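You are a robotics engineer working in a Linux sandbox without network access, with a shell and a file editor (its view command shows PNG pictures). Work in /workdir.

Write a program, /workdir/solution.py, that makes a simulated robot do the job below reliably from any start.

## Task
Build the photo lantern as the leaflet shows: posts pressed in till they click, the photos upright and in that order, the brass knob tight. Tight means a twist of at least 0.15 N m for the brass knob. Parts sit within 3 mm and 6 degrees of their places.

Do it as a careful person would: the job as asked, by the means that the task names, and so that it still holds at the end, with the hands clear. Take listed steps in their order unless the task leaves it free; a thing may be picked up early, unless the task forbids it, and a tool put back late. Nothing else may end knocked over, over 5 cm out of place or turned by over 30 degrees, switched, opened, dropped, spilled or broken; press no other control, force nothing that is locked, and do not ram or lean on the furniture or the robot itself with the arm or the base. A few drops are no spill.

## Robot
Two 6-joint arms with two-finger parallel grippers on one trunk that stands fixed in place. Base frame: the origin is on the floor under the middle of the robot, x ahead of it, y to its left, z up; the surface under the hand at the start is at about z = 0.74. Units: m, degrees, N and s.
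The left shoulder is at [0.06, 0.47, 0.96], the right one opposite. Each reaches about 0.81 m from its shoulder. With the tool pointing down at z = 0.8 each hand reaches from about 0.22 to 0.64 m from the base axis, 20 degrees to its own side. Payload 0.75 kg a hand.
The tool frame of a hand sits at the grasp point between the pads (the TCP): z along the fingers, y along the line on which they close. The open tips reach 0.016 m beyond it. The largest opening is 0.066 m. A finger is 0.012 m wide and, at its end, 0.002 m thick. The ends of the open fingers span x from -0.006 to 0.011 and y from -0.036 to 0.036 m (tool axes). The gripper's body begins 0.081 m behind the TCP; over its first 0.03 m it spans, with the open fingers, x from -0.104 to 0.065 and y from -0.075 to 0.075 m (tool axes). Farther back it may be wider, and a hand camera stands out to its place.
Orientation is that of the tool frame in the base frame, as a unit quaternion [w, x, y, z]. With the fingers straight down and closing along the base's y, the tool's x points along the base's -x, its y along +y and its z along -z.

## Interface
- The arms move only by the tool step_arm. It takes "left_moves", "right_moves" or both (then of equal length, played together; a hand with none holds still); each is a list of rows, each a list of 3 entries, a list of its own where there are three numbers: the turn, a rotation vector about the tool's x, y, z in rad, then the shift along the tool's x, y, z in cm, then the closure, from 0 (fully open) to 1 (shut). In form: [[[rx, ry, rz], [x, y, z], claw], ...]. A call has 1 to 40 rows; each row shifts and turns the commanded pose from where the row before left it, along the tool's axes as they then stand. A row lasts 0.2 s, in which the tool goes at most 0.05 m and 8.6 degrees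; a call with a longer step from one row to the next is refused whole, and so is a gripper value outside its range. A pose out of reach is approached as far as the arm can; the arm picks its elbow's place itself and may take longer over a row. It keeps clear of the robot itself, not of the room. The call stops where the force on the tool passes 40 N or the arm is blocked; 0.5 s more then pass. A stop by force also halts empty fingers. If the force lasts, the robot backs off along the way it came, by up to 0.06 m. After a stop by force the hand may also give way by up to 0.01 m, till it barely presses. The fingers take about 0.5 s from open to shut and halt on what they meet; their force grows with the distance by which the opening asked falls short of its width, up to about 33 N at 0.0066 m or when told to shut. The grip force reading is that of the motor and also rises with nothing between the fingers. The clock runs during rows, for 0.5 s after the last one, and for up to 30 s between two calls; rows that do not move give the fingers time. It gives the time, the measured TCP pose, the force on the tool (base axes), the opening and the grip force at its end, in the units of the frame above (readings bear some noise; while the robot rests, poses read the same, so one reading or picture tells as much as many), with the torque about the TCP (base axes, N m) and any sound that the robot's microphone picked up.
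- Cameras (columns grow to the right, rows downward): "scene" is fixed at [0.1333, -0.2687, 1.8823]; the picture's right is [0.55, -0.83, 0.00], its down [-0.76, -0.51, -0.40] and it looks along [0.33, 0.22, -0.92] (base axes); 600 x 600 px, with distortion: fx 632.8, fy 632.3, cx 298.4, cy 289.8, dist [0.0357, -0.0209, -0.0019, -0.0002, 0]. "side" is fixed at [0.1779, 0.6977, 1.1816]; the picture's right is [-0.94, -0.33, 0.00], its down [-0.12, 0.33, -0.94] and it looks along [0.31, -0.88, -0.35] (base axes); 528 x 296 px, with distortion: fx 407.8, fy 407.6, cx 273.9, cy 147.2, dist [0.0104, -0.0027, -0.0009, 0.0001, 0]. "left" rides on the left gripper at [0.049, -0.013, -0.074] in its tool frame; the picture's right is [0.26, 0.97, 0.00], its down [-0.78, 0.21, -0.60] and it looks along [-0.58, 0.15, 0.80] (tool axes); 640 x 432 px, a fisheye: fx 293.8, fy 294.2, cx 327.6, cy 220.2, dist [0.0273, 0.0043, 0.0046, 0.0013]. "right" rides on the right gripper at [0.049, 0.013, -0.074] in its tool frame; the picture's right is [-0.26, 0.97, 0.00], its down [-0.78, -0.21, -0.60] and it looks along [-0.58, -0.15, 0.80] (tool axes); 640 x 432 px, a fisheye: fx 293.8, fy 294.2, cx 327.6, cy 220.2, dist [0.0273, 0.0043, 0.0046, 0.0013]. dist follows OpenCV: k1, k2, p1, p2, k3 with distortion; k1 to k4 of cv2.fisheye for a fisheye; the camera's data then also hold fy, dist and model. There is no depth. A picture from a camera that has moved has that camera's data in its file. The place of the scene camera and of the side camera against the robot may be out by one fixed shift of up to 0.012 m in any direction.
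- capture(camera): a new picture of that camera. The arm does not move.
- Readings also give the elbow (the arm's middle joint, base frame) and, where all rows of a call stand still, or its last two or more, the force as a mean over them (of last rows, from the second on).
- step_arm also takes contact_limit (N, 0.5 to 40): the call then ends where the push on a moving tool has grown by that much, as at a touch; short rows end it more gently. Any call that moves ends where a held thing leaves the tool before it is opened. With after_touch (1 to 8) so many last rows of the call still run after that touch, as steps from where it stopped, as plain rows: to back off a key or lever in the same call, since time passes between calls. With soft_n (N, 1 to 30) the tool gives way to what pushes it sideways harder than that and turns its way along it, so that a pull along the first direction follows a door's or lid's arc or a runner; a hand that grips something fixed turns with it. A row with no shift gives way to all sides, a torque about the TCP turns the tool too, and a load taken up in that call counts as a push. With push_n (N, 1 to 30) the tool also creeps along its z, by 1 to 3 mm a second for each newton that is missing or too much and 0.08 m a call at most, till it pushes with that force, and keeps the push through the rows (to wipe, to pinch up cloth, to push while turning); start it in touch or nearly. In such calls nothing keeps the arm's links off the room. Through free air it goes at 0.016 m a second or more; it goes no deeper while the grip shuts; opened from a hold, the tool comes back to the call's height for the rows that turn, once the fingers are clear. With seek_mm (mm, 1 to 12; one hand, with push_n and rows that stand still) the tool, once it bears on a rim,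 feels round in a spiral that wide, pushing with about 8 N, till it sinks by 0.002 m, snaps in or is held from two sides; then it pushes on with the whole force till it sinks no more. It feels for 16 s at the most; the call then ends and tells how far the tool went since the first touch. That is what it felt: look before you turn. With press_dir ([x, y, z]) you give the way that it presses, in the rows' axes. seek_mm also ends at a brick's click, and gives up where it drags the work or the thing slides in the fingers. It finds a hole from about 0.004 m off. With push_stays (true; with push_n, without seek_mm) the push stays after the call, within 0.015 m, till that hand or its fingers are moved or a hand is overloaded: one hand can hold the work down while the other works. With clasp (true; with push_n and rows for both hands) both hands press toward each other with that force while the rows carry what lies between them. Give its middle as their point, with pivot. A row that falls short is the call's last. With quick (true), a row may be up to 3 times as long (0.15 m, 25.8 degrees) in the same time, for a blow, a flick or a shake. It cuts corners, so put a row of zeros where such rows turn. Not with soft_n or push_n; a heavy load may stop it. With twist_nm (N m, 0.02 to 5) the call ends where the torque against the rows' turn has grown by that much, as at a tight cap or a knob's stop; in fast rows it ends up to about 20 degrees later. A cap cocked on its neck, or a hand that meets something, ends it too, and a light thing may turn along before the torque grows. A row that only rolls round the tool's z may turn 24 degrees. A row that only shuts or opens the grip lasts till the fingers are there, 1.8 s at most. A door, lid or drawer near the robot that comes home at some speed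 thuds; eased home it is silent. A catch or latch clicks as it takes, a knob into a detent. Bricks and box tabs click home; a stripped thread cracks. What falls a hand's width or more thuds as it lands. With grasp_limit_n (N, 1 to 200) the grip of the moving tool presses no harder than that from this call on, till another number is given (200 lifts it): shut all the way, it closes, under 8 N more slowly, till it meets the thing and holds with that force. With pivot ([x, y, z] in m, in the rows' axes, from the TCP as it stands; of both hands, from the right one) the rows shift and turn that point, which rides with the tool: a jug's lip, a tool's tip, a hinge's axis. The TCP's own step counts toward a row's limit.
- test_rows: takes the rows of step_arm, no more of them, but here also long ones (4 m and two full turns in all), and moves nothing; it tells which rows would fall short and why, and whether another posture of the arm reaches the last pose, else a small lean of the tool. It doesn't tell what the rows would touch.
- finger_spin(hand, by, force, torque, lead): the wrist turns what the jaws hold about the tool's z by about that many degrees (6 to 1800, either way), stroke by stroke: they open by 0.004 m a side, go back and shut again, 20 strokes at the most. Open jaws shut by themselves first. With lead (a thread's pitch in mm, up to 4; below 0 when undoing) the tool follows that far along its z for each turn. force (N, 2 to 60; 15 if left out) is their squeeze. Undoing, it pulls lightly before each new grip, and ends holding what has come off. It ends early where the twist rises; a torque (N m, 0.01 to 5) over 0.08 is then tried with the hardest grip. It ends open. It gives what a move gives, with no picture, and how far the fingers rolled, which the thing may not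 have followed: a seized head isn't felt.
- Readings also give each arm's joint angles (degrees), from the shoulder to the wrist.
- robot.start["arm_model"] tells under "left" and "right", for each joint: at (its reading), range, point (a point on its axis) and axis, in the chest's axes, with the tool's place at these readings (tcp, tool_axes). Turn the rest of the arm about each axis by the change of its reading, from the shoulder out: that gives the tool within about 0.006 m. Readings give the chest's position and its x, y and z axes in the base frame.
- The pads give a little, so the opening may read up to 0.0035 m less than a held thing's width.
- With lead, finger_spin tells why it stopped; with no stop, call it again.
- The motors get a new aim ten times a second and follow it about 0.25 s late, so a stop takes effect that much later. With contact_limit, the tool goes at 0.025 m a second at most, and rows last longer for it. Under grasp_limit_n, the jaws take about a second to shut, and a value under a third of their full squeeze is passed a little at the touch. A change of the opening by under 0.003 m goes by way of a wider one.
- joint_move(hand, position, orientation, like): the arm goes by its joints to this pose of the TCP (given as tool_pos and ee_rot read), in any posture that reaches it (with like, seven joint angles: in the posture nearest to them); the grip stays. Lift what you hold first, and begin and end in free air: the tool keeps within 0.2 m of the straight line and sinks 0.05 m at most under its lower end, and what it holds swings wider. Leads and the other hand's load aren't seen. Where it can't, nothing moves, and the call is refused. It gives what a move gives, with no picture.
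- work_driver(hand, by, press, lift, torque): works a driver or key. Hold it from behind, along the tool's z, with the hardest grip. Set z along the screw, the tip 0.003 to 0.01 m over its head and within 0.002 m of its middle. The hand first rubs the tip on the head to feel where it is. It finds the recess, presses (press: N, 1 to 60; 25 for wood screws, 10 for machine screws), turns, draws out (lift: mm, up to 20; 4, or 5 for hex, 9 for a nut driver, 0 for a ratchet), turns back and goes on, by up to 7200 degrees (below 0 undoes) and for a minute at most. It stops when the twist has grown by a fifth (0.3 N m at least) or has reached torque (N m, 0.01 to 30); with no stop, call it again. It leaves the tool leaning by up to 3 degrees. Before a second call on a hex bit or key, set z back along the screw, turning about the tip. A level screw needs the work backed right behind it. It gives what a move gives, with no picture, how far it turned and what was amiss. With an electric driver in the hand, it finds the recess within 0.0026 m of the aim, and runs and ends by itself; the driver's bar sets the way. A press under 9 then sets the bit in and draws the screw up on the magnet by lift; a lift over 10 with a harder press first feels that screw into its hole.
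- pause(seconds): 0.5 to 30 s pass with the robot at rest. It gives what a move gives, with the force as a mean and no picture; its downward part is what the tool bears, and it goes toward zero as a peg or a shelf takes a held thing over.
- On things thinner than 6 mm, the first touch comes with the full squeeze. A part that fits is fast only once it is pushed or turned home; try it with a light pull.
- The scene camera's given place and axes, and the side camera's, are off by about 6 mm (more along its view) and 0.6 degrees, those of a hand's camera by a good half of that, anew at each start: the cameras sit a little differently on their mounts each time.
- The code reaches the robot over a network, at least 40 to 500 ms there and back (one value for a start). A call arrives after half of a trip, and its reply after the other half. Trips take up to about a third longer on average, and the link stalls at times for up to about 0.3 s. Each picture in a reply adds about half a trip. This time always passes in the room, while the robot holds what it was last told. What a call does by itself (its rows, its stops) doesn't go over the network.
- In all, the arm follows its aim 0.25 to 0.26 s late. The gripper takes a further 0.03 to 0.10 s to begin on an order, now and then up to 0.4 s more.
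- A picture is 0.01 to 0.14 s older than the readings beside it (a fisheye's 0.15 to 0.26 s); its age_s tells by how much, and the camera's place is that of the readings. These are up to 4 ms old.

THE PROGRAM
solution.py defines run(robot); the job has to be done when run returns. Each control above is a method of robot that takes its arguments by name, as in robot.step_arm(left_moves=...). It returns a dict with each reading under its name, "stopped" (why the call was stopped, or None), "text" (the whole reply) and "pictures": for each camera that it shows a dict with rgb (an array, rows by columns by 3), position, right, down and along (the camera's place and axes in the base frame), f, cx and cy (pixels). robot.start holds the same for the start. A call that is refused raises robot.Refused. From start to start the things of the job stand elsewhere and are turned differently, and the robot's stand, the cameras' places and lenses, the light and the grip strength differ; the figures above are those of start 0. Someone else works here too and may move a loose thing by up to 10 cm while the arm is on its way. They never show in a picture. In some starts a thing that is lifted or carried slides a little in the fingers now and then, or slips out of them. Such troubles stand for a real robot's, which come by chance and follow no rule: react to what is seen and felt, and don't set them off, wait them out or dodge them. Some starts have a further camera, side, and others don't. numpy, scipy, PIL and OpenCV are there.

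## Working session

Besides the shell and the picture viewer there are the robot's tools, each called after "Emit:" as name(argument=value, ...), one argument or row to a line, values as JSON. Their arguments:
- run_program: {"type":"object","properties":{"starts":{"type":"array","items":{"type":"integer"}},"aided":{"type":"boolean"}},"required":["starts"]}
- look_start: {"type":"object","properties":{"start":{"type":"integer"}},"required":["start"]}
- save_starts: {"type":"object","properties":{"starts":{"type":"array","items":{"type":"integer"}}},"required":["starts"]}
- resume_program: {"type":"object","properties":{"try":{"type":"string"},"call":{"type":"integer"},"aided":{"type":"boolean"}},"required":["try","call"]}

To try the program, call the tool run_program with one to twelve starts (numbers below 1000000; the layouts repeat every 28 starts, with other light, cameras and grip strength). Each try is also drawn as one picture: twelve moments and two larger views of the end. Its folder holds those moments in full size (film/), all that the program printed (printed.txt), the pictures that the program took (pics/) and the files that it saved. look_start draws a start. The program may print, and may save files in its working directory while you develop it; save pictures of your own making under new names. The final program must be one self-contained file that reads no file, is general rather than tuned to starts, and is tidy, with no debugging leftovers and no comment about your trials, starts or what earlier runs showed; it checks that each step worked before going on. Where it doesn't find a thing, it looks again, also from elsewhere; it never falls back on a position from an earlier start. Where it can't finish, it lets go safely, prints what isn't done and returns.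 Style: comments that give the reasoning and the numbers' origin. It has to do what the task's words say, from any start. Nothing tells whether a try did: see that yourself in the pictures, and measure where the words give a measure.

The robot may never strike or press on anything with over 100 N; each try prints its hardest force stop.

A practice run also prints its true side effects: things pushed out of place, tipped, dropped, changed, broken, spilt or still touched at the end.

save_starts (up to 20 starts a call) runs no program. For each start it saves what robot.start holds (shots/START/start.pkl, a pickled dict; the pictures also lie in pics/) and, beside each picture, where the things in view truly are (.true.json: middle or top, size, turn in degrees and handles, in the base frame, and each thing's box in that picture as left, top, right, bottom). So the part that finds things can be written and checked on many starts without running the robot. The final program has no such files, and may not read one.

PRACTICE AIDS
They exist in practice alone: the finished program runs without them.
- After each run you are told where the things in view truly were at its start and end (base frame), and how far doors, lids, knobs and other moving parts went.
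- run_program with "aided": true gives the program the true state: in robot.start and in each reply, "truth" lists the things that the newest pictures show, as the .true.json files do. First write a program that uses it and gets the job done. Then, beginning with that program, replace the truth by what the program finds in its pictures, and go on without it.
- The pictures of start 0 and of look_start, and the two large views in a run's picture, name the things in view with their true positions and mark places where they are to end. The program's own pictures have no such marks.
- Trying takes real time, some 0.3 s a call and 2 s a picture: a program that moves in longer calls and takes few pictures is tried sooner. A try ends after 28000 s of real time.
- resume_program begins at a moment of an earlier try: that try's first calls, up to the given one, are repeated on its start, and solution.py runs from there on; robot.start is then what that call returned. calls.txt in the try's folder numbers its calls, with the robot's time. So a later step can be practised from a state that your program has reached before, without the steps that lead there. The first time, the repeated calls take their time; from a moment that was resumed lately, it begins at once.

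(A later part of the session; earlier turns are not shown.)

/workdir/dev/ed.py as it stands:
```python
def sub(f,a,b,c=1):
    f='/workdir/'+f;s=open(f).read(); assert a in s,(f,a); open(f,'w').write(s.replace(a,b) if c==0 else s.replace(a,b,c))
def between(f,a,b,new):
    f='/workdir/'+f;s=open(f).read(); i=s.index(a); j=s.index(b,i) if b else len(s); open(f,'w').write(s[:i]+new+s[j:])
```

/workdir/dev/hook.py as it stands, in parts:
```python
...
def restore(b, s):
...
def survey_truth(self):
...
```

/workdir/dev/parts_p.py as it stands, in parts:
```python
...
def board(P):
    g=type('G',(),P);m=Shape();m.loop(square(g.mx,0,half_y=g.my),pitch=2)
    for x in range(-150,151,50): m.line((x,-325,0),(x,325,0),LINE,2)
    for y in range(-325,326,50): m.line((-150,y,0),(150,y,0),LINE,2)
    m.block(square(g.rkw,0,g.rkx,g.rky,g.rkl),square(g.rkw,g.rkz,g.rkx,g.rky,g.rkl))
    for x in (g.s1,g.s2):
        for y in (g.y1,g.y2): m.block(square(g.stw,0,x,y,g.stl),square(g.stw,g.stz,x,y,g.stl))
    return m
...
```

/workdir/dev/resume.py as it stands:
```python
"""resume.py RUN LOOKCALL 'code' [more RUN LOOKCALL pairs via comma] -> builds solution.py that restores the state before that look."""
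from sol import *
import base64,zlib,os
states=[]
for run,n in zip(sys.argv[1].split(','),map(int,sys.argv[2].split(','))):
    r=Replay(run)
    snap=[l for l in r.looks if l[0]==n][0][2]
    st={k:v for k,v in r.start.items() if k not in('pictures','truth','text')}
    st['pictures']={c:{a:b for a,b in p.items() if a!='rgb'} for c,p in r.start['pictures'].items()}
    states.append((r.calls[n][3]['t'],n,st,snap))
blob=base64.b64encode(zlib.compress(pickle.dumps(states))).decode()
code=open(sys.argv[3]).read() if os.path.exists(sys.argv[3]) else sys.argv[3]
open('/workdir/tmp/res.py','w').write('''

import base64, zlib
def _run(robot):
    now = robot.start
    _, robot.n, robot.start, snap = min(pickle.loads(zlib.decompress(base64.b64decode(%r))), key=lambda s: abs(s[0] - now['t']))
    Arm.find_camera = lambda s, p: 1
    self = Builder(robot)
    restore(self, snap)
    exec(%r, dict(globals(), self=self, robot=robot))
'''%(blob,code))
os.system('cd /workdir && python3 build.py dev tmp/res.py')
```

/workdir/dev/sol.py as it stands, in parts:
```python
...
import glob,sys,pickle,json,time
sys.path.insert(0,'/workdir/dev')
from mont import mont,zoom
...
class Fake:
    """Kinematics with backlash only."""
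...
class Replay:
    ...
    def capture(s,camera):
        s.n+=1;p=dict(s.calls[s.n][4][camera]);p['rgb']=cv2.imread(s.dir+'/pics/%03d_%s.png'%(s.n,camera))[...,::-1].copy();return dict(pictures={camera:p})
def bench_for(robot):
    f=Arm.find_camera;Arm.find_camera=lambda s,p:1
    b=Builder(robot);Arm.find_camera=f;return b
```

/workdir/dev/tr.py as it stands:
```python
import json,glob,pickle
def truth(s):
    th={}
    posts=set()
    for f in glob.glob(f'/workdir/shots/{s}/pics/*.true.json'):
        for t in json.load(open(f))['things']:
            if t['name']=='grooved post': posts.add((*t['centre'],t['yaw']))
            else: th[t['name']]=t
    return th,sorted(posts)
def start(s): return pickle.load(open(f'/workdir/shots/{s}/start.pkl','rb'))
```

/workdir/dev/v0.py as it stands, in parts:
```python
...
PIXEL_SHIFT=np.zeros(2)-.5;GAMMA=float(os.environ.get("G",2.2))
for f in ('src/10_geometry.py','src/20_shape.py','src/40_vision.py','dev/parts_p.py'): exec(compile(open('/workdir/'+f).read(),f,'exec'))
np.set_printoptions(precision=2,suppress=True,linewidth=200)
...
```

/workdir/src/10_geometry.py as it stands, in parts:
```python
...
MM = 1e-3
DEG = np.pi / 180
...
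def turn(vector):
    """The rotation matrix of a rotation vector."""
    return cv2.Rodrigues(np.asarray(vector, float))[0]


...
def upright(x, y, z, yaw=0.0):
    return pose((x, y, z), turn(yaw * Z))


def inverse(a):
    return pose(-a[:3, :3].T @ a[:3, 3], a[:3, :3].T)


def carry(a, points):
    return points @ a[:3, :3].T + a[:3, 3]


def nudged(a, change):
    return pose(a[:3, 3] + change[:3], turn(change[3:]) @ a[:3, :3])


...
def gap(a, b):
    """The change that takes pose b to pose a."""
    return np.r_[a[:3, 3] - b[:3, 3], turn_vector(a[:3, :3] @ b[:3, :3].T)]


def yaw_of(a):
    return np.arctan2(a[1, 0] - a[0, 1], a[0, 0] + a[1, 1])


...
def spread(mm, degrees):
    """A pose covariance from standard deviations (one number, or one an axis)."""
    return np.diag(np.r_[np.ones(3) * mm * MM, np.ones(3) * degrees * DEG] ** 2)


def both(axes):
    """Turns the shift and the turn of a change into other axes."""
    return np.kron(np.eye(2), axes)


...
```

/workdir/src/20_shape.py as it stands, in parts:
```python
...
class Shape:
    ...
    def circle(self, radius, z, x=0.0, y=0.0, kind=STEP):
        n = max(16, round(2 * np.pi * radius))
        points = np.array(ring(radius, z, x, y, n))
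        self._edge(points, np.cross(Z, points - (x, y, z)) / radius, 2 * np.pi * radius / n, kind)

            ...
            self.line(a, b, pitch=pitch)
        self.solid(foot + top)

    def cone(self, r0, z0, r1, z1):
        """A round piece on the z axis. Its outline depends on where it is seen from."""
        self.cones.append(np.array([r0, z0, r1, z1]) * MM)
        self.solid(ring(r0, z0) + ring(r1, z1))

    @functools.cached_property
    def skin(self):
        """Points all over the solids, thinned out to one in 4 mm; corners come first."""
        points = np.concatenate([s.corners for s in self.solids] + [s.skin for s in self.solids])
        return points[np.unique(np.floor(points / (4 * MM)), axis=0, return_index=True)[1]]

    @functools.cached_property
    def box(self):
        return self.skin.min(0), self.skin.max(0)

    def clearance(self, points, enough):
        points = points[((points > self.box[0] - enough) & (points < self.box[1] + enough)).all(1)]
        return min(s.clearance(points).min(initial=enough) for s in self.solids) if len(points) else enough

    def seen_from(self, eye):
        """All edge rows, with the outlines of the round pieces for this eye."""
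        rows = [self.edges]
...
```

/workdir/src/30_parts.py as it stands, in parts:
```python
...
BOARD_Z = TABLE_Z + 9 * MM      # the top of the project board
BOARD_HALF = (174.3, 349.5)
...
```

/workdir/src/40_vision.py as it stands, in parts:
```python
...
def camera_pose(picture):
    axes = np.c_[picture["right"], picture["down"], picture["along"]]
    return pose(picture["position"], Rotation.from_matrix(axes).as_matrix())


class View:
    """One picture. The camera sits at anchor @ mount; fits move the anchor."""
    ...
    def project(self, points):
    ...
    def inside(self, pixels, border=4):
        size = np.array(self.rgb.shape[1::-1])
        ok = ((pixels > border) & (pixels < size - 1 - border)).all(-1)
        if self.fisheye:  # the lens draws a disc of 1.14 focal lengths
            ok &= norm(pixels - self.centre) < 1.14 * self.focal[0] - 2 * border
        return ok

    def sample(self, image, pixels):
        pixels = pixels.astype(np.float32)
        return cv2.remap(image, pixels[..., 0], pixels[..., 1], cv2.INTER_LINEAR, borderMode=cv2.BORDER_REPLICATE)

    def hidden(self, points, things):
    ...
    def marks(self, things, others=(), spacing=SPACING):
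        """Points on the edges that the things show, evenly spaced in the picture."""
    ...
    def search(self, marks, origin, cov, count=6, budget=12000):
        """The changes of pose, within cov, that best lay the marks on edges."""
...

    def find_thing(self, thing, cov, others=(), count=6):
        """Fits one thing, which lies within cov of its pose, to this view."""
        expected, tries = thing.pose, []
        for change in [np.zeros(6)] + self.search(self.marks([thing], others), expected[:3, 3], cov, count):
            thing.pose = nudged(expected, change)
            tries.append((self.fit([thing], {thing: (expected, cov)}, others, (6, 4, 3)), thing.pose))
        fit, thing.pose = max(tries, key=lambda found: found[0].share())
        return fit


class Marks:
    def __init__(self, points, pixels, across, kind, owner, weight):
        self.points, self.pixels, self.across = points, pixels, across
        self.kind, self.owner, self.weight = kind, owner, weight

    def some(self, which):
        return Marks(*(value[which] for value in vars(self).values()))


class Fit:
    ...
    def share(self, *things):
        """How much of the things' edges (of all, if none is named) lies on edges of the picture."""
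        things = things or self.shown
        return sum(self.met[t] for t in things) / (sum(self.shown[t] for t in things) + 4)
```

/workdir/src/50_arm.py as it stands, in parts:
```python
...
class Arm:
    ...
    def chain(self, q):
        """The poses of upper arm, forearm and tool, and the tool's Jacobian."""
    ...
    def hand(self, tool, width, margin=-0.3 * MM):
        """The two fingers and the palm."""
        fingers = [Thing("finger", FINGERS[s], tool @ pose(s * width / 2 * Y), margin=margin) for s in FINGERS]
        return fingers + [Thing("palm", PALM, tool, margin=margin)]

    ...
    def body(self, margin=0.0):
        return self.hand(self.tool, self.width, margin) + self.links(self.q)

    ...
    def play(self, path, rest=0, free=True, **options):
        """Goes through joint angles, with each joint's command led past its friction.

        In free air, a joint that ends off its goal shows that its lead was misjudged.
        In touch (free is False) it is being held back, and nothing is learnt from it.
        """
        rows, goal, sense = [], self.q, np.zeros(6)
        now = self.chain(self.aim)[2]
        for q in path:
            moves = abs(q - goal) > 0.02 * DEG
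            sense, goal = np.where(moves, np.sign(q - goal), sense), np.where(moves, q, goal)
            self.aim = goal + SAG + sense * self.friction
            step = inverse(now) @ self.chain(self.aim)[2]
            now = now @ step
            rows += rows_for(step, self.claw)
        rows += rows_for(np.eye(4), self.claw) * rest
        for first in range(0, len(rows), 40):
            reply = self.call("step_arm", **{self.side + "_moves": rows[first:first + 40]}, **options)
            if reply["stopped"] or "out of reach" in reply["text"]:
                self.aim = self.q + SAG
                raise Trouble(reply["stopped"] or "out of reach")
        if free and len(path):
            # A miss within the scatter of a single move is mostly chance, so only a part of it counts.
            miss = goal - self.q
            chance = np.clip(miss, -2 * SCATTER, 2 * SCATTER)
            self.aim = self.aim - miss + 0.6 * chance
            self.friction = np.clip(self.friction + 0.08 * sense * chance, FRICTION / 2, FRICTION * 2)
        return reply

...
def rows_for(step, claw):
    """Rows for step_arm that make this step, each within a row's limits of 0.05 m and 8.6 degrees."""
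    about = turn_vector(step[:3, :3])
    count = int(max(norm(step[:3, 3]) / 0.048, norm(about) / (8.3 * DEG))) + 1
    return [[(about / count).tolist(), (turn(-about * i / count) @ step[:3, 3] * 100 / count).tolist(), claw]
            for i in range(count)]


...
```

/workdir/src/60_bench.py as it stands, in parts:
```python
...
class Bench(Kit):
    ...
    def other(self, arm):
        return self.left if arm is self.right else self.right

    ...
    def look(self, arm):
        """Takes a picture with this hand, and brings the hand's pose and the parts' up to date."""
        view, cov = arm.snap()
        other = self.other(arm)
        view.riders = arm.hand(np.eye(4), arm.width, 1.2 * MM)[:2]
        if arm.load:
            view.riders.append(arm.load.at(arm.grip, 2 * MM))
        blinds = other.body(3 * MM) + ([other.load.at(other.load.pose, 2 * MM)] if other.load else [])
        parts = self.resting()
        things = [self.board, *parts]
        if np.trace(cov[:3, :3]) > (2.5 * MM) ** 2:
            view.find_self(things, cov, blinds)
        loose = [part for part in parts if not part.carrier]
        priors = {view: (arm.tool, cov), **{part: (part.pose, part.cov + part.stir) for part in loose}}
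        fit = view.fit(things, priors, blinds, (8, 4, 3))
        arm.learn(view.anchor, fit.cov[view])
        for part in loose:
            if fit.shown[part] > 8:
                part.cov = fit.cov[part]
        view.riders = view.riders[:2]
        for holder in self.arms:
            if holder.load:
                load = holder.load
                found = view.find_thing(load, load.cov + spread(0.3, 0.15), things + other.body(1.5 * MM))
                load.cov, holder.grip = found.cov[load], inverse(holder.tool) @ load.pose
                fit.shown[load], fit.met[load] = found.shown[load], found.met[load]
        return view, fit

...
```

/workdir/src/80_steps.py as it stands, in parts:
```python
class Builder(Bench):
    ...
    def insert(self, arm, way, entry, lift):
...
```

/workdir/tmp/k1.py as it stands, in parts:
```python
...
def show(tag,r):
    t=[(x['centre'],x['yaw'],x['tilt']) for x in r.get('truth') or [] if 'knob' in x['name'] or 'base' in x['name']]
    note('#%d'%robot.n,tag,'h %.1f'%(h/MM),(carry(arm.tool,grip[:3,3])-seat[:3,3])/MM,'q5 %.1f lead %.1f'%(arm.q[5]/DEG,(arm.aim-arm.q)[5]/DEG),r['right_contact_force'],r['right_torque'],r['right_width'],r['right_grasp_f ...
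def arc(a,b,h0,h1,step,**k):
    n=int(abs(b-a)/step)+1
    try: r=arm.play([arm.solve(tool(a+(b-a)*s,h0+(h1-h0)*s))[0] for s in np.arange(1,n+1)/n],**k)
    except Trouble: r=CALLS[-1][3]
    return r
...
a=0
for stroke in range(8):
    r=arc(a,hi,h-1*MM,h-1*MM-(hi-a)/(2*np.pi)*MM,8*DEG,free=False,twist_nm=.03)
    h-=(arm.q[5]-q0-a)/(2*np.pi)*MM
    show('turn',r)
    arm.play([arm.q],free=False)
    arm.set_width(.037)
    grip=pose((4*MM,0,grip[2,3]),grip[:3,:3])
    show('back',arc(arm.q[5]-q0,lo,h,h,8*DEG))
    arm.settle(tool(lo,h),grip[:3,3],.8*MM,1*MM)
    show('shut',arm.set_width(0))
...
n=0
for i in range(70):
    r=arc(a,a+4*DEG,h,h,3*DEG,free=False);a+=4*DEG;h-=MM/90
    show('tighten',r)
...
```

```bash
cd /workdir; d=$(ls -d runs/012*); echo $d; grep "turn" $d/log.txt | cut -c1-250; tail -14 $d/log.txt | cut -c1-250
```

```text
runs/012_start4
#615 turn h 5.4 [ 0.54 -0.21  5.41] q5 101.3 lead 0.0 [1.2, 0.9, 2.1] [0.04, -0.1, -0.01] 0.0245 33.6 [([0.369, -0.022, 0.764], 177.0, 0), ([0.368, -0.021, 0.953], 36.0, 0)] ['stopped in row 4 (right hand): the torque grew by the amount asked; the co
#626 turn h 5.0 [1.18 0.1  5.23] q5 17.7 lead 0.0 [0.8, 1.4, 0.6] [-0.08, -0.1, -0.03] 0.0245 33.0 [([0.369, -0.022, 0.764], 177.0, 0), ([0.369, -0.021, 0.953], -123.0, 0)] ['stopped in row 22 (right hand): the torque grew by the amount asked; the co
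#633 turn h 4.2 [ 2.18 -1.13  4.17] q5 138.9 lead 0.4 [-5.2, -8.7, 0.6] [0.05, -0.13, 0.07] 0.0248 33.3 [([0.369, -0.022, 0.764], 177.0, 0), ([0.37, -0.021, 0.952], -43.0, 0)] []
#646 turn h 4.2 [-0.36 -1.39  6.19] q5 -134.2 lead 0.0 [-4.8, -7.3, -4.0] [0.07, -0.08, -0.03] 0.0245 32.5 [([0.369, -0.022, 0.764], 177.0, 0), ([0.369, -0.022, 0.953], -51.0, 0)] ['stopped in row 3 (right hand): the torque grew by the amount asked; 
#655 turn h 3.5 [ 1.23 -0.13  4.01] q5 135.4 lead 0.0 [1.4, 2.0, 1.0] [0.03, -0.16, 0.01] 0.0245 33.3 [([0.369, -0.022, 0.764], 177.0, 0), ([0.369, -0.021, 0.951], 32.0, 0)] ['stopped in row 36 (right hand): the torque grew by the amount asked; the c
#667 turn h 2.7 [ 1.67 -0.69  2.72] q5 138.9 lead 0.5 [-5.9, -8.2, 0.0] [0.09, -0.13, 0.06] 0.0247 33.0 [([0.369, -0.022, 0.764], 177.0, 0), ([0.37, -0.021, 0.95], 113.0, 0)] []
#674 turn h 2.6 [-0.49 -0.75  2.81] q5 -115.2 lead 0.0 [-3.9, -5.6, 1.3] [0.15, -0.12, -0.04] 0.025 33.2 [([0.369, -0.022, 0.764], 177.0, 0), ([0.369, -0.022, 0.95], 86.0, 0)] ['stopped in row 5 (right hand): the torque grew by the amount asked; the 
#687 turn h 2.6 [-0.55 -0.88  3.76] q5 -135.6 lead 0.0 [-4.3, -5.5, -3.4] [-0.02, -0.13, -0.01] 0.0245 33.6 [([0.369, -0.022, 0.764], 177.0, 0), ([0.369, -0.021, 0.95], 79.0, 0)] ['stopped in row 3 (right hand): the torque grew by the amount asked; t
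#750 tighten h 2.0 [0.79 0.12 1.65] q5 89.5 lead 0.4 [-3.2, -5.2, -0.2] [0.31, -0.16, -0.01] 0.0245 32.4 [([0.369, -0.022, 0.764], 177.0, 0), ([0.369, -0.021, 0.949], -149.0, 0)] []
#751 tighten h 1.9 [0.97 0.4  1.61] q5 93.4 lead 0.5 [-0.1, -2.6, 2.9] [-0.04, 0.13, 0.0] 0.0245 32.9 [([0.369, -0.022, 0.764], 177.0, 0), ([0.369, -0.021, 0.949], -153.0, 0)] []
#752 tighten h 1.9 [ 0.75 -0.02  1.76] q5 97.2 lead 0.6 [0.6, -2.5, -0.8] [-0.05, -0.04, 0.0] 0.0245 32.7 [([0.369, -0.022, 0.764], 177.0, 0), ([0.368, -0.021, 0.95], -157.0, 0)] []
#753 tighten h 1.9 [0.97 0.27 1.71] q5 101.6 lead 0.2 [-2.5, -5.8, -1.0] [0.07, 0.04, 0.04] 0.0245 33.2 [([0.369, -0.022, 0.764], 177.0, 0), ([0.369, -0.021, 0.949], -162.0, 0)] []
#754 tighten h 1.9 [1.09 0.15 1.62] q5 105.2 lead 0.6 [-2.5, -4.7, 0.3] [0.02, -0.13, 0.08] 0.0245 33.2 [([0.369, -0.022, 0.764], 177.0, 0), ([0.369, -0.021, 0.949], -165.0, 0)] []
#755 tighten h 1.9 [1.11 0.21 1.58] q5 109.2 lead 0.6 [-4.3, -7.5, 0.3] [0.06, 0.03, 0.05] 0.0245 33.8 [([0.369, -0.022, 0.764], 177.0, 0), ([0.369, -0.021, 0.949], -169.0, 0)] []
#756 tighten h 1.9 [ 0.74 -0.01  1.6 ] q5 113.0 lead 0.7 [0.0, -0.7, 1.4] [-0.06, 0.15, 0.01] 0.0245 32.9 [([0.369, -0.022, 0.764], 177.0, 0), ([0.368, -0.021, 0.949], -173.0, 0)] []
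#757 tighten h 1.9 [0.71 0.21 1.47] q5 117.2 lead 0.4 [-4.9, -5.9, -0.3] [0.2, -0.28, 0.01] 0.0245 32.8 [([0.369, -0.022, 0.764], 177.0, 0), ([0.369, -0.021, 0.949], -177.0, 0)] []
#758 tighten h 1.9 [0.67 0.4  1.48] q5 120.9 lead 0.7 [-2.7, -4.9, -0.6] [-0.06, 0.18, 0.04] 0.0245 33.1 [([0.369, -0.022, 0.764], 177.0, 0), ([0.369, -0.021, 0.949], 179.0, 0)] []
#759 tighten h 1.9 [0.83 0.5  1.43] q5 124.9 lead 0.7 [-4.6, -6.7, -0.7] [-0.08, 0.14, 0.04] 0.0245 32.7 [([0.369, -0.021, 0.764], 177.0, 0), ([0.369, -0.021, 0.949], 175.0, 0)] []
#760 tighten h 1.8 [0.9  0.21 1.45] q5 128.7 lead 0.8 [-3.3, -3.8, 2.0] [-0.13, 0.22, 0.07] 0.0245 33.1 [([0.369, -0.021, 0.764], 177.0, 0), ([0.369, -0.021, 0.949], 171.0, 0)] []
#761 tighten h 1.8 [0.73 0.12 1.48] q5 133.0 lead 0.5 [-4.5, -5.6, 0.9] [0.19, -0.22, 0.07] 0.0245 32.7 [([0.369, -0.021, 0.764], 177.0, 0), ([0.369, -0.021, 0.949], 167.0, 0)] []
#762 tighten h 1.8 [0.96 0.27 1.47] q5 136.7 lead 0.7 [-6.6, -8.1, -1.0] [0.22, -0.19, 0.02] 0.0245 32.9 [([0.369, -0.021, 0.764], 177.0, 0), ([0.369, -0.021, 0.949], 163.0, 0)] []
#764 open h 1.8 [1.33 1.09 1.66] q5 136.5 lead 0.2 [1.4, 1.6, -0.2] [-0.13, 0.01, -0.02] 0.0374 0.0 [([0.369, -0.021, 0.764], 177.0, 0), ([0.369, -0.021, 0.949], 163.0, 0)] []
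```

```bash
cd /workdir && export OMP_NUM_THREADS=1 && python3 - <<'E'
import sys;sys.path.insert(0,'/workdir/dev')
from ed import *
sub('tmp/k1.py','range(8)','range(11)')
sub('tmp/k1.py','(2*np.pi)*MM,8*DEG,free=False,twist_nm=.03)','(2*np.pi)*MM,8*DEG if stroke<7 else 3*DEG,free=False,twist_nm=.14)')
sub('tmp/k1.py',"    show('turn',r)\n","    show('turn',r)\n    if r['stopped']: break\n")
sub('tmp/k1.py','''    r=arc(a,a+4*DEG,h,h,3*DEG,free=False);a+=4*DEG;h-=MM/90''','''    r=arc(a,a+1.5*DEG,h,h,3*DEG,free=False);a+=1.5*DEG''')
sub('tmp/k1.py','range(70)','range(25)')
sub('tmp/k1.py','n>4','n>8')
sub('tmp/k1.py',',.8*MM,1*MM)',',1*MM,1.5*MM,tries=3)')
E
python3 dev/resume.py 010_start4 606 tmp/k1.py 2>&1 | tail -3
```

```text
1371 lines
```

Emit:
resume_program(
  try="010_start4",
  call=605,
  aided=true,
)

```text
start 4: the program ran to its end; ended at 907 s after 50 calls; force stops 0; side effects: pl knob is still touched; picture: runs/013_start4/film.png
truly, at the start (base frame, m): weighted lantern base middle [0.38, -0.016, 0.764], turned 157.0 degrees; flameless votive middle [0.55, -0.132, 0.782], turned -4.0 degrees; spring photo middle [0.485, 0.162, 0.799], turned -89.0 degrees; summer photo middle [0.598, 0.289, 0.799], turned -89.0 degrees; autumn photo middle [0.483, 0.287, 0.799], turned -89.0 degrees; winter photo middle [0.6, 0.164, 0.799], turned -89.0 degrees; roof deck middle [0.343, 0.175, 0.78], turned -7.0 degrees; pitched roof middle [0.368, -0.2, 0.766], turned -89.0 degrees; roof cowl middle [0.587, -0.016, 0.755], turned -175.0 degrees; grooved post middle [0.602, -0.111, 0.812], turned -89.0 degrees; grooved post middle [0.603, -0.171, 0.812], turned -89.0 degrees; grooved post middle [0.604, -0.231, 0.812], turned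 -89.0 degrees; grooved post middle [0.605, -0.291, 0.812], turned -89.0 degrees; brass knob middle [0.359, -0.304, 0.759], turned 119.0 degrees; lantern project board middle [0.465, 0.012, 0.751], turned -89.0 degrees; yellow baby t-shirt middle [0.553, -0.878, 0.765], its own corners (two of the hem, then the upper outer ends) [[0.509, -0.857, 0.746], [0.541, -0.861, 0.747], [0.491, -0.848, 0.748], [0.584, -0.932, 0.746]], the middle of its top edge [0.561, -0.809, 0.747], 28% lying open
truly, at the end (base frame, m): weighted lantern base middle [0.369, -0.022, 0.764], turned 177.0 degrees; spring photo middle [0.371, 0.024, 0.829], turned -3.0 degrees; summer photo middle [0.324, -0.019, 0.829], turned -93.0 degrees; autumn photo middle [0.366, -0.066, 0.829], turned -3.0 degrees; roof deck middle [0.368, -0.022, 0.912], turned -93.0 degrees; pitched roof middle [0.368, -0.021, 0.908], turned -3.0 degrees; roof cowl middle [0.368, -0.022, 0.931], turned -130.0 degrees; grooved post middle [0.416, 0.021, 0.828], turned -4.0 degrees; grooved post middle [0.326, 0.025, 0.828], turned -4.0 degrees; grooved post middle [0.412, -0.069, 0.828], turned -4.0 degrees; grooved post middle [0.322, -0.065, 0.828], turned -3.0 degrees; brass knob middle [0.368, -0.022, 0.948], turned 120.0 degrees; lantern project board middle [0.465, 0.012, 0.751], turned -89.0 degrees; lantern leaflet middle [0.774, 0.0, 0.873], turned -89.0 degrees
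trix
ValueError: Non-positive determinant (left-handed or null coordinate frame) in rotation matrix 0: [[ 0. -0. -0.]
 [-0.  0.  0.]
 [-0.  0.  0.]].

real 299 cpu 2
```

```bash
cd /workdir; d=$(ls -d runs/013*); echo $d; grep -v "back\|shut" $d/log.txt | tail -n +9| sed 's/stopped in//; s/(right hand)//' | cut -c1-230
```

```text
runs/013_start4
#645 turn h 1.7 [ 0.8  -1.14  1.66] q5 138.6 lead 0.5 [-5.2, -9.7, 0.3] [0.13, -0.29, 0.02] 0.0247 32.7 [([0.369, -0.022, 0.764], 177.0, 0), ([0.368, -0.021, 0.949], 41.0, 0)] []
#651 turn h 0.9 [ 0.57 -0.77 -0.03] q5 138.8 lead 0.3 [-4.3, -9.3, 0.2] [0.15, -0.29, 0.02] 0.0245 33.2 [([0.369, -0.022, 0.764], 177.0, 0), ([0.368, -0.021, 0.948], 120.0, 0)] []
  File "solution.py", line 1355, in run
    _run(Spy(robot))
  File "solution.py", line 1370, in _run
    exec("arm=self.right; knob=self.knob\nself.look(arm)\nseat=upright(*carry(self.base.pose,np.array([0,0,.188])),yaw_of(knob.pose))\narm.settle(shifted(seat,8*MM*Z)@inverse(arm.grip),arm.grip[:3,3],
  File "<string>", line 22, in <module>
  File "<string>", line 14, in arc
  File "solution.py", line 931, in play
    rows += rows_for(step, self.claw)
  File "solution.py", line 972, in rows_for
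    about = turn_vector(step[:3, :3])
  File "solution.py", line 25, in turn_vector
    return Rotation.from_matrix(matrix).as_rotvec()
  File "scipy/spatial/transform/_rotation.pyx", line 1143, in scipy.spatial.transform._rotation.Rotation.from_matrix
ValueError: Non-positive determinant (left-handed or null coordinate frame) in rotation matrix 0: [[ 0. -0. -0.]
 [-0.  0.  0.]
 [-0.  0.  0.]].
```

```bash
cd /workdir && export OMP_NUM_THREADS=1 && python3 - <<'E'
import sys;sys.path.insert(0,'/workdir/dev')
from ed import *
sub('src/50_arm.py','''            step = inverse(now) @ self.chain(self.aim)[2]
            now = now @ step
            rows += rows_for(step, self.claw)
''','''            before, now = now, self.chain(self.aim)[2]
            rows += rows_for(inverse(before) @ now, self.claw)
''')
E
python3 dev/resume.py 010_start4 606 tmp/k1.py 2>&1 | tail -3
```

```text
1370 lines
```

Emit:
resume_program(
  try="010_start4",
  call=605,
  aided=true,
)

```text
start 4: the program ran to its end; ended at 938 s after 73 calls; force stops 0; side effects: none; picture: runs/014_start4/film.png
truly, at the start (base frame, m): weighted lantern base middle [0.38, -0.016, 0.764], turned 157.0 degrees; flameless votive middle [0.55, -0.132, 0.782], turned -4.0 degrees; spring photo middle [0.485, 0.162, 0.799], turned -89.0 degrees; summer photo middle [0.598, 0.289, 0.799], turned -89.0 degrees; autumn photo middle [0.483, 0.287, 0.799], turned -89.0 degrees; winter photo middle [0.6, 0.164, 0.799], turned -89.0 degrees; roof deck middle [0.343, 0.175, 0.78], turned -7.0 degrees; pitched roof middle [0.368, -0.2, 0.766], turned -89.0 degrees; roof cowl middle [0.587, -0.016, 0.755], turned -175.0 degrees; grooved post middle [0.602, -0.111, 0.812], turned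 -89.0 degrees; grooved post middle [0.603, -0.171, 0.812], turned -89.0 degrees; grooved post middle [0.604, -0.231, 0.812], turned -89.0 degrees; grooved post middle [0.605, -0.291, 0.812], turned -89.0 degrees; brass knob middle [0.359, -0.304, 0.759], turned 119.0 degrees; lantern project board middle [0.465, 0.012, 0.751], turned -89.0 degrees; yellow baby t-shirt middle [0.553, -0.878, 0.765], its own corners (two of the hem, then the upper outer ends) [[0.509, -0.857, 0.746], [0.541, -0.861, 0.747], [0.491, -0.848, 0.748], [0.584, -0.932, 0.746]], the middle of its top edge [0.561, -0.809, 0.747], 28% lying open
truly, at the end (base frame, m): weighted lantern base middle [0.369, -0.022, 0.764], turned 177.0 degrees; spring photo middle [0.371, 0.024, 0.829], turned -3.0 degrees; summer photo middle [0.324, -0.019, 0.829], turned -93.0 degrees; autumn photo middle [0.366, -0.066, 0.829], turned -3.0 degrees; roof deck middle [0.369, -0.021, 0.912], turned -94.0 degrees; pitched roof middle [0.369, -0.021, 0.908], turned -4.0 degrees; roof cowl middle [0.369, -0.021, 0.931], turned -133.0 degrees; grooved post middle [0.416, 0.021, 0.828], turned -4.0 degrees; grooved post middle [0.326, 0.026, 0.828], turned -4.0 degrees; grooved post middle [0.411, -0.069, 0.828], turned -4.0 degrees; grooved post middle [0.322, -0.064, 0.828], turned -3.0 degrees; brass knob middle [0.369, -0.021, 0.948], turned -126.0 degrees; lantern project board middle [0.465, 0.012, 0.751], turned -89.0 degrees; lantern leaflet middle [0.774, 0.0, 0.873], turned -89.0 degrees
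real 347 cpu 2
```

```bash
cd /workdir; d=$(ls -d runs/014*); echo $d; grep -v "back\|shut" $d/log.txt | tail -n +9| sed 's/stopped in//; s/(right hand)//' | cut -c1-230
```

```text
runs/014_start4
#654 turn h 2.0 [ 1.58 -0.36  0.68] q5 138.7 lead 0.5 [-6.3, -9.7, 1.0] [0.04, -0.27, 0.02] 0.0245 32.8 [([0.369, -0.022, 0.764], 177.0, 0), ([0.369, -0.021, 0.949], 120.0, 0)] []
#662 turn h 1.4 [ 2.41 -0.63  2.22] q5 94.3 lead 0.0 [0.3, 0.4, 1.7] [0.11, -0.14, -0.1] 0.0245 33.3 [([0.369, -0.022, 0.764], 177.0, 0), ([0.369, -0.021, 0.948], -110.0, 0)] [' row 40 : the torque grew by the amount asked; the co
#663 tighten h 1.4 [ 1.68 -1.68  2.48] q5 94.8 lead 0.8 [6.2, 8.0, 3.3] [-0.18, 0.12, 0.07] 0.0245 33.2 [([0.369, -0.022, 0.764], 177.0, 0), ([0.369, -0.022, 0.948], -110.0, 0)] []
#664 tighten h 1.4 [ 2.05 -0.69  2.23] q5 95.7 lead 1.3 [-4.6, -9.7, 1.4] [0.13, -0.19, 0.19] 0.0245 33.0 [([0.369, -0.022, 0.764], 177.0, 0), ([0.369, -0.021, 0.948], -111.0, 0)] []
#665 tighten h 1.4 [ 1.87 -0.83  2.34] q5 97.1 lead 1.4 [5.9, 6.3, 9.4] [-0.09, 0.04, 0.16] 0.0245 33.4 [([0.369, -0.022, 0.764], 177.0, 0), ([0.369, -0.021, 0.948], -112.0, 0)] []
#666 tighten h 1.4 [ 1.94 -0.85  2.14] q5 98.7 lead 1.3 [-1.0, -3.5, 4.7] [0.09, -0.14, 0.2] 0.0245 33.1 [([0.369, -0.022, 0.764], 177.0, 0), ([0.369, -0.021, 0.948], -113.0, 0)] []
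#667 tighten h 1.4 [ 1.93 -0.78  2.09] q5 100.1 lead 1.4 [-4.6, -9.9, 1.8] [0.12, -0.13, 0.21] 0.0245 33.1 [([0.369, -0.022, 0.764], 177.0, 0), ([0.369, -0.021, 0.948], -114.0, 0)] []
#668 tighten h 1.4 [ 1.76 -0.89  2.27] q5 101.8 lead 1.2 [6.4, 7.1, 3.0] [-0.12, 0.09, 0.2] 0.0245 32.9 [([0.369, -0.022, 0.764], 177.0, 0), ([0.369, -0.021, 0.948], -116.0, 0)] []
#669 tighten h 1.4 [ 1.93 -0.83  2.04] q5 103.1 lead 1.4 [-4.9, -10.3, 0.2] [0.15, -0.16, 0.22] 0.0245 32.8 [([0.369, -0.022, 0.764], 177.0, 0), ([0.369, -0.021, 0.948], -116.0, 0)] []
#670 tighten h 1.4 [ 1.51 -1.07  2.02] q5 104.5 lead 1.4 [4.9, 5.9, 0.8] [-0.1, 0.04, 0.21] 0.0245 32.8 [([0.369, -0.022, 0.764], 177.0, 0), ([0.369, -0.022, 0.948], -117.0, 0)] []
#671 tighten h 1.4 [ 1.55 -0.98  1.83] q5 106.0 lead 1.4 [1.3, -1.5, 4.4] [-0.19, 0.09, 0.19] 0.0245 33.2 [([0.369, -0.022, 0.764], 177.0, 0), ([0.369, -0.022, 0.948], -119.0, 0)] []
#672 tighten h 1.4 [ 1.57 -1.    1.75] q5 107.2 lead 1.7 [-3.6, -8.6, 2.1] [0.16, -0.12, 0.24] 0.0245 32.9 [([0.369, -0.022, 0.764], 177.0, 0), ([0.369, -0.021, 0.948], -120.0, 0)] []
#673 tighten h 1.4 [ 1.51 -0.95  1.77] q5 108.8 lead 1.6 [-3.7, -8.9, 2.2] [0.11, -0.16, 0.25] 0.0245 33.0 [([0.369, -0.022, 0.764], 177.0, 0), ([0.369, -0.021, 0.948], -121.0, 0)] []
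#674 tighten h 1.4 [ 1.68 -0.69  1.67] q5 110.1 lead 1.7 [0.4, -1.2, 10.5] [-0.13, 0.01, 0.27] 0.0245 32.7 [([0.369, -0.022, 0.764], 177.0, 0), ([0.369, -0.021, 0.948], -122.0, 0)] []
#675 tighten h 1.4 [ 1.5  -0.88  1.72] q5 112.1 lead 1.2 [-4.6, -9.8, 1.3] [0.14, -0.21, 0.29] 0.0245 32.7 [([0.369, -0.022, 0.764], 177.0, 0), ([0.369, -0.021, 0.948], -124.0, 0)] []
#676 tighten h 1.4 [ 1.4  -0.98  1.71] q5 113.5 lead 1.4 [6.6, 6.7, 9.0] [-0.05, 0.13, 0.24] 0.0245 33.0 [([0.369, -0.022, 0.764], 177.0, 0), ([0.369, -0.021, 0.948], -125.0, 0)] []
#677 tighten h 1.4 [ 1.32 -1.03  1.61] q5 114.6 lead 1.7 [-0.8, -3.3, 3.6] [-0.16, 0.09, 0.23] 0.0245 33.6 [([0.369, -0.022, 0.764], 177.0, 0), ([0.369, -0.021, 0.948], -126.0, 0)] []
#679 open h 1.4 [ 1.78 -1.38  1.7 ] q5 114.4 lead 0.2 [0.6, 2.2, 0.2] [0.0, 0.05, 0.02] 0.0374 0.0 [([0.369, -0.022, 0.764], 177.0, 0), ([0.369, -0.021, 0.948], -126.0, 0)] []
```

```bash
cd /workdir && export OMP_NUM_THREADS=1 && cat > src/45_finder.py <<'E'


# ---------------------------------------------------------------------------
# Finding things anywhere in a picture: colour proposes places, edges decide
# ---------------------------------------------------------------------------

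def tones(rgb):
    """Lightness, red against blue and green against both. Being logarithms, a colour cast only shifts them."""
    return np.log(rgb + 8) @ np.array([[1 / 3, 1, -0.5], [1 / 3, 0, 1], [1 / 3, -1, -0.5]], np.float32)


def table_grid(step, z):
    """Points over all the table that the arms can reach, rows along x."""
    x, y = np.meshgrid(np.arange(0.1, 0.9, step), np.arange(-0.8, 0.8, step), indexing="ij")
    return np.stack([x, y, np.full_like(x, z)], -1)


def find_board(view, board, riders, blinds):
    """The board is a bluish oblong on warm wood. What stands on it tells which way round it lies."""
    step = 5 * MM
    grid = table_grid(step, BOARD_Z)
    pixels = view.project(grid)
    light, warmth, _ = np.moveaxis(tones(view.sample(view.image, pixels)), -1, 0)
    seen = view.inside(pixels) & (light > np.percentile(light, 75) - 0.9)  # the robot and the floor are darker
    cool, warm = np.percentile(warmth[seen], (5, 70))
    bluish = (np.clip((cool + warm - 2 * warmth) / (warm - cool + 1e-6), -1, 1) * seen).astype(np.float32)
    reach = np.arange(-85, 86) * step
    offsets = np.stack(np.meshgrid(reach, reach, 0, indexing="ij"), -1)[:, :, 0]
    guesses = []
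    for yaw in np.arange(-90, 90, 3) * DEG:
        beyond = (abs(offsets @ turn(yaw * Z))[..., :2] - np.array(BOARD_HALF) * MM).max(-1)
        kernel = (beyond < 0) * np.where(beyond > -0.03, 1, 0.3) - ((beyond > 0) & (beyond < 0.03))
        score = cv2.filter2D(bluish, -1, kernel.astype(np.float32), borderType=cv2.BORDER_CONSTANT)
        guesses.append((score.max(), yaw, *grid.reshape(-1, 3)[score.argmax()]))
    _, yaw, *place = max(guesses)
    tries = []
    for way in (0, np.pi):
        board.pose = upright(*place, yaw + way)
        fit = view.find_thing([board, *riders], spread((8, 8, 0.01), (0.01, 0.01, 1.5)), blinds)
        tries.append((fit.share(), board.pose))
    share, board.pose = max(tries, key=lambda found: found[0])
    return share
E
python3 - <<'E'
import sys;sys.path.insert(0,'/workdir/dev')
from ed import *
between('src/40_vision.py','    def find_thing','class Marks','''    def find_thing(self, things, cov, others=(), count=6):
        """Fits the first thing, which lies within cov of its pose and carries the rest, to this view."""
        thing = things[0]
        expected, tries = thing.pose, []
        for change in [np.zeros(6)] + self.search(self.marks(things, others), expected[:3, 3], cov, count):
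            thing.pose = nudged(expected, change)
            tries.append((self.fit(things, {thing: (expected, cov)}, others, (6, 4, 3)), thing.pose))
        fit, thing.pose = max(tries, key=lambda found: found[0].share())
        return fit


''')
sub('src/60_bench.py','view.find_thing(load,','view.find_thing([load],')
E
cat > dev/sb.py <<'E'
from sol import *
out={}
for s in range(40):
    r=Fake(s);b=bench_for(r);survey_truth(b);true=b.board.pose
    fixed=b.posts+b.photos
    for p in fixed: at=p.pose;p.carrier=b.board;p.pose=at
    p=r.start['pictures']['scene'];v=View(p,camera_pose(p));blinds=b.left.body(.01)+b.right.body(.01)
    t0=time.time();sh=find_board(v,b.board,fixed,blinds);g=gap(b.board.pose,true)
    # put the camera right against the true board
    v.anchor=true@inverse(b.board.pose)@v.anchor;b.board.pose=true
    f=v.fit([b.board]+b.parts,{v:(v.anchor,spread(12,.6))},blinds,(6,4,3))
    print(s,'%.2f'%sh,(g[:2]/MM).round(),(g[5]/DEG).round(1),'%.1fs'%(time.time()-t0),' '.join('%s %.2f'%(t.name[:4],f.share(t)) for t in [b.board,b.base,b.deck,b.roof,b.votive,b.cowl,b.knob]))
    out[s]=v.anchor
pickle.dump(out,open('tmp/scenecams.pkl','wb'))
E
python3 dev/sb.py
```

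```text
0 0.20 [-1. -1.] 0.7 2.7s boar 0.39 base 0.68 deck 0.62 roof 0.70 voti 0.63 cowl 0.67 knob 0.38
1 0.33 [ 4. 12.] -0.5 2.7s boar 0.42 base 0.58 deck 0.56 roof 0.61 voti 0.35 cowl 0.24 knob 0.28
2 0.27 [23.  3.] 0.3 2.7s boar 0.43 base 0.67 deck 0.58 roof 0.55 voti 0.57 cowl 0.61 knob 0.28
3 0.24 [3. 5.] -0.4 2.7s boar 0.40 base 0.72 deck 0.63 roof 0.74 voti 0.63 cowl 0.66 knob 0.36
4 0.33 [-3. 15.] -0.0 2.6s boar 0.42 base 0.67 deck 0.62 roof 0.67 voti 0.56 cowl 0.61 knob 0.45
5 0.27 [-13. -22.] 0.5 2.6s boar 0.36 base 0.59 deck 0.53 roof 0.63 voti 0.58 cowl 0.63 knob 0.39
6 0.22 [5. 1.] 0.1 2.4s boar 0.28 base 0.64 deck 0.62 roof 0.67 voti 0.63 cowl 0.48 knob 0.33
7 0.35 [ 6. -2.] 0.4 2.6s boar 0.42 base 0.67 deck 0.59 roof 0.70 voti 0.34 cowl 0.00 knob 0.37
8 0.42 [ -9. -14.] -0.0 2.6s boar 0.47 base 0.69 deck 0.66 roof 0.70 voti 0.67 cowl 0.64 knob 0.37
9 0.31 [ 1. -8.] 0.4 2.5s boar 0.32 base 0.62 deck 0.52 roof 0.66 voti 0.64 cowl 0.40 knob 0.34
10 0.31 [ 8. -1.] -0.2 2.4s boar 0.32 base 0.69 deck 0.48 roof 0.64 voti 0.63 cowl 0.64 knob 0.30
11 0.29 [-3. -8.] 0.2 2.4s boar 0.39 base 0.60 deck 0.21 roof 0.47 voti 0.67 cowl 0.68 knob 0.23
12 0.40 [2. 3.] 0.3 2.5s boar 0.48 base 0.00 deck 0.62 roof 0.58 voti 0.71 cowl 0.66 knob 0.00
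13 0.36 [-4.  8.] 0.2 2.5s boar 0.39 base 0.64 deck 0.60 roof 0.67 voti 0.63 cowl 0.64 knob 0.37
14 0.27 [17.  1.] -0.1 2.6s boar 0.41 base 0.69 deck 0.64 roof 0.72 voti 0.31 cowl 0.68 knob 0.50
15 0.23 [12. 10.] -0.1 2.7s boar 0.41 base 0.72 deck 0.68 roof 0.68 voti 0.55 cowl 0.63 knob 0.41
16 0.28 [-0.  3.] 0.2 2.6s boar 0.40 base 0.62 deck 0.58 roof 0.70 voti 0.69 cowl 0.00 knob 0.38
17 0.27 [-11.   6.] 0.4 2.6s boar 0.33 base 0.70 deck 0.57 roof 0.62 voti 0.62 cowl 0.36 knob 0.40
18 0.34 [ 12. -13.] -0.5 2.7s boar 0.42 base 0.68 deck 0.66 roof 0.72 voti 0.66 cowl 0.57 knob 0.33
19 0.23 [10. -3.] 0.3 2.7s boar 0.40 base 0.68 deck 0.59 roof 0.39 voti 0.60 cowl 0.59 knob 0.20
20 0.20 [ 2. -8.] 0.3 2.7s boar 0.39 base 0.68 deck 0.56 roof 0.64 voti 0.67 cowl 0.69 knob 0.28
21 0.27 [-10.   2.] 0.2 2.6s boar 0.37 base 0.54 deck 0.50 roof 0.63 voti 0.54 cowl 0.00 knob 0.00
22 0.25 [18. -8.] 0.1 2.6s boar 0.43 base 0.70 deck 0.30 roof 0.67 voti 0.57 cowl 0.42 knob 0.32
23 0.28 [ 1. -8.] 0.6 2.5s boar 0.40 base 0.60 deck 0.44 roof 0.68 voti 0.00 cowl 0.67 knob 0.50
24 0.30 [ 14. -11.] -0.3 2.6s boar 0.37 base 0.71 deck 0.58 roof 0.67 voti 0.63 cowl 0.51 knob 0.31
25 0.29 [ 0. 19.] -0.4 2.8s boar 0.45 base 0.71 deck 0.61 roof 0.69 voti 0.70 cowl 0.63 knob 0.47
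26 0.34 [-10.  11.] 0.7 2.7s boar 0.40 base 0.70 deck 0.52 roof 0.70 voti 0.60 cowl 0.70 knob 0.47
27 0.33 [17. 11.] 0.4 2.6s boar 0.42 base 0.66 deck 0.59 roof 0.52 voti 0.63 cowl 0.50 knob 0.38
28 0.24 [9. 3.] 0.5 2.5s boar 0.30 base 0.61 deck 0.56 roof 0.25 voti 0.54 cowl 0.00 knob 0.00
29 0.29 [-9.  8.] -0.5 2.6s boar 0.31 base 0.70 deck 0.58 roof 0.62 voti 0.37 cowl 0.49 knob 0.34
30 0.32 [1. 6.] 0.3 2.8s boar 0.48 base 0.65 deck 0.54 roof 0.51 voti 0.66 cowl 0.63 knob 0.35
31 0.32 [-4. -6.] -0.4 2.6s boar 0.36 base 0.65 deck 0.57 roof 0.67 voti 0.66 cowl 0.00 knob 0.33
32 0.30 [-6.  7.] -0.4 2.7s boar 0.47 base 0.63 deck 0.41 roof 0.71 voti 0.59 cowl 0.61 knob 0.46
33 0.36 [ 3. 16.] -0.0 2.8s boar 0.42 base 0.66 deck 0.54 roof 0.64 voti 0.65 cowl 0.58 knob 0.34
34 0.30 [ -7. -13.] 0.2 2.8s boar 0.38 base 0.66 deck 0.56 roof 0.63 voti 0.65 cowl 0.54 knob 0.45
35 0.26 [ 9. 14.] -0.1 2.8s boar 0.40 base 0.67 deck 0.64 roof 0.73 voti 0.57 cowl 0.68 knob 0.29
36 0.34 [-5.  3.] -0.7 2.8s boar 0.47 base 0.72 deck 0.66 roof 0.69 voti 0.66 cowl 0.66 knob 0.39
37 0.32 [-3. -7.] -0.5 2.8s boar 0.38 base 0.69 deck 0.61 roof 0.68 voti 0.68 cowl 0.47 knob 0.34
38 0.24 [  2. -14.] -0.2 2.7s boar 0.44 base 0.68 deck 0.64 roof 0.67 voti 0.67 cowl 0.67 knob 0.23
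39 0.28 [  6. -15.] 0.1 2.8s boar 0.43 base 0.61 deck 0.66 roof 0.53 voti 0.61 cowl 0.67 knob 0.28
```

```bash
cd /workdir && export OMP_NUM_THREADS=1 && python3 - <<'E'
import sys;sys.path.insert(0,'/workdir/dev')
from ed import *
sub('src/45_finder.py','spread((8, 8, 0.01), (0.01, 0.01, 1.5))','spread((8, 8, 12), (0.5, 0.5, 1.5))')
sub('src/45_finder.py','''    share, board.pose = max(tries, key=lambda found: found[0])
''','''    share, found = max(tries, key=lambda found: found[0])
    # The board lies level on the table: whatever else was seen is the camera's error.
    board.pose = upright(*found[:2, 3], BOARD_Z, yaw_of(found))
    view.anchor = board.pose @ inverse(found) @ view.anchor
''')
sub('src/20_shape.py','''    def clearance(self, points, enough):''','''    @functools.cached_property
    def core(self):
        """Points well inside: from whichever side, their pixels show the thing's colour."""
        low, high = self.box
        points = np.random.default_rng(0).uniform(low, high, (4000, 3))
        depth = -np.min([s.clearance(points) for s in self.solids], 0)
        return points[depth > min(0.4 * depth.max(), 3 * MM)][:40]

    def clearance(self, points, enough):''')
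E
cat >> src/45_finder.py <<'E'


def tones_against_board(view, board, others):
    """The picture's tones less the board's, which takes out the light's and the camera's colour."""
    points = carry(board.pose, np.random.default_rng(0).uniform(-1, 1, (1500, 3)) * (*BOARD_HALF, 0) * MM)
    points = points[view.inside(view.project(points))]
    points = points[~view.hidden(points, others)]
    picture = tones(view.image)
    if len(points) < 10:
        return None
    return picture - np.median(view.sample(picture, view.project(points)[None])[0], 0)
E
cat > dev/sc.py <<'E'
from sol import *
cams=pickle.load(open('tmp/scenecams.pkl','rb'))
D={};crops={}
def add(kind,v,b,blinds,tag):
    T=tones_against_board(v,b.board,b.parts+blinds)
    if T is None: return
    for p in [b.base,b.deck,b.roof,b.votive,b.cowl,b.knob,b.posts[0]]+b.photos:
        if p in (b.left.load,b.right.load) or p.carrier: continue
        pts=carry(p.pose,p.shape.core);px=v.project(pts)
        if not v.inside(px).all() or v.hidden(pts,[q for q in b.parts if q is not p]+blinds).any(): continue
        D.setdefault((kind,p.name),[]).append(v.sample(T,px[None])[0])
    for nm,pts in (('table',np.c_[np.linspace(-.15,.3,40),np.full(40,-.47),np.full(40,-.009)]),('board',np.random.uniform(-1,1,(40,3))*(.17,.34,0))):
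        pts=carry(b.board.pose,pts);px=v.project(pts);ok=v.inside(px)&~v.hidden(pts,b.parts+blinds+[b.board])
        if ok.sum()>5: D.setdefault((kind,nm),[]).append(v.sample(T,px[ok][None])[0])
for s in range(40):
    r=Fake(s);b=bench_for(r);survey_truth(b)
    p=r.start['pictures']['scene'];add('scene',View(p,cams[s]),b,b.left.body(.01)+b.right.body(.01),s)
for run in ('010_start4','010_start7','010_start9','010_start16'):
    r=Replay(run);b=bench_for(r)
    for n,side,_,after in r.looks[::2]:
        restore(b,after);arm=getattr(b,side);r.n=n;v=View(r.capture(side)['pictures'][side],arm.tool,arm.mount)
        add('hand',v,b,arm.hand(arm.tool,arm.width,.002)[:2]+b.other(arm).body(.01),n)
for k in sorted(D,key=lambda k:k[::-1]):
    m=np.array([np.median(x,0) for x in D[k]]);a=np.concatenate(D[k])
    print('%-5s %-13s n%3d'%(*k,len(m)),'mean',a.mean(0),'sd',a.std(0),'medians min',m.min(0),'max',m.max(0))
pickle.dump(D,open('tmp/col.pkl','wb'))
im=np.full((600,1200,3),255,np.uint8)
cols={'base':(30,60,140),'roof':(60,60,60),'votive':(255,0,255),'cowl':(0,200,255),'knob':(0,140,0),'table':(0,0,255),'board':(255,100,0)}
for (kind,nm),xs in D.items():
    if nm in cols:
        for x in np.concatenate(xs)[::3]:
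            cv2.circle(im,(int(150+x[1]*200),int(200-x[0]*150)),1,cols[nm],-1);cv2.circle(im,(int(750+x[1]*200),int(400-x[2]*500)),1,cols[nm],-1)
cv2.imwrite('tmp/a.png',im)
E
python3 dev/sc.py
```

```text
[ WARN:0@4.470] global loadsave.cpp:275 findDecoder imread_('/workdir/runs/010_start4/pics/004_right.png'): can't open/read file: check file path/integrity
Traceback (most recent call last):
  File "/workdir/dev/sc.py", line 21, in <module>
    restore(b,after);arm=getattr(b,side);r.n=n;v=View(r.capture(side)['pictures'][side],arm.tool,arm.mount)
                                                      ~~~~~~~~~^^^^^^
  File "/workdir/dev/sol.py", line 41, in capture
    s.n+=1;p=dict(s.calls[s.n][4][camera]);p['rgb']=cv2.imread(s.dir+'/pics/%03d_%s.png'%(s.n,camera))[...,::-1].copy();return dict(pictures={camera:p})
                                                    ~~~~~~~~~~~~~~~~~~~~~~~~~~~~~~~~~~~~~~~~~~~~~~~~~~^^^^^^^^^^
TypeError: 'NoneType' object is not subscriptable
```

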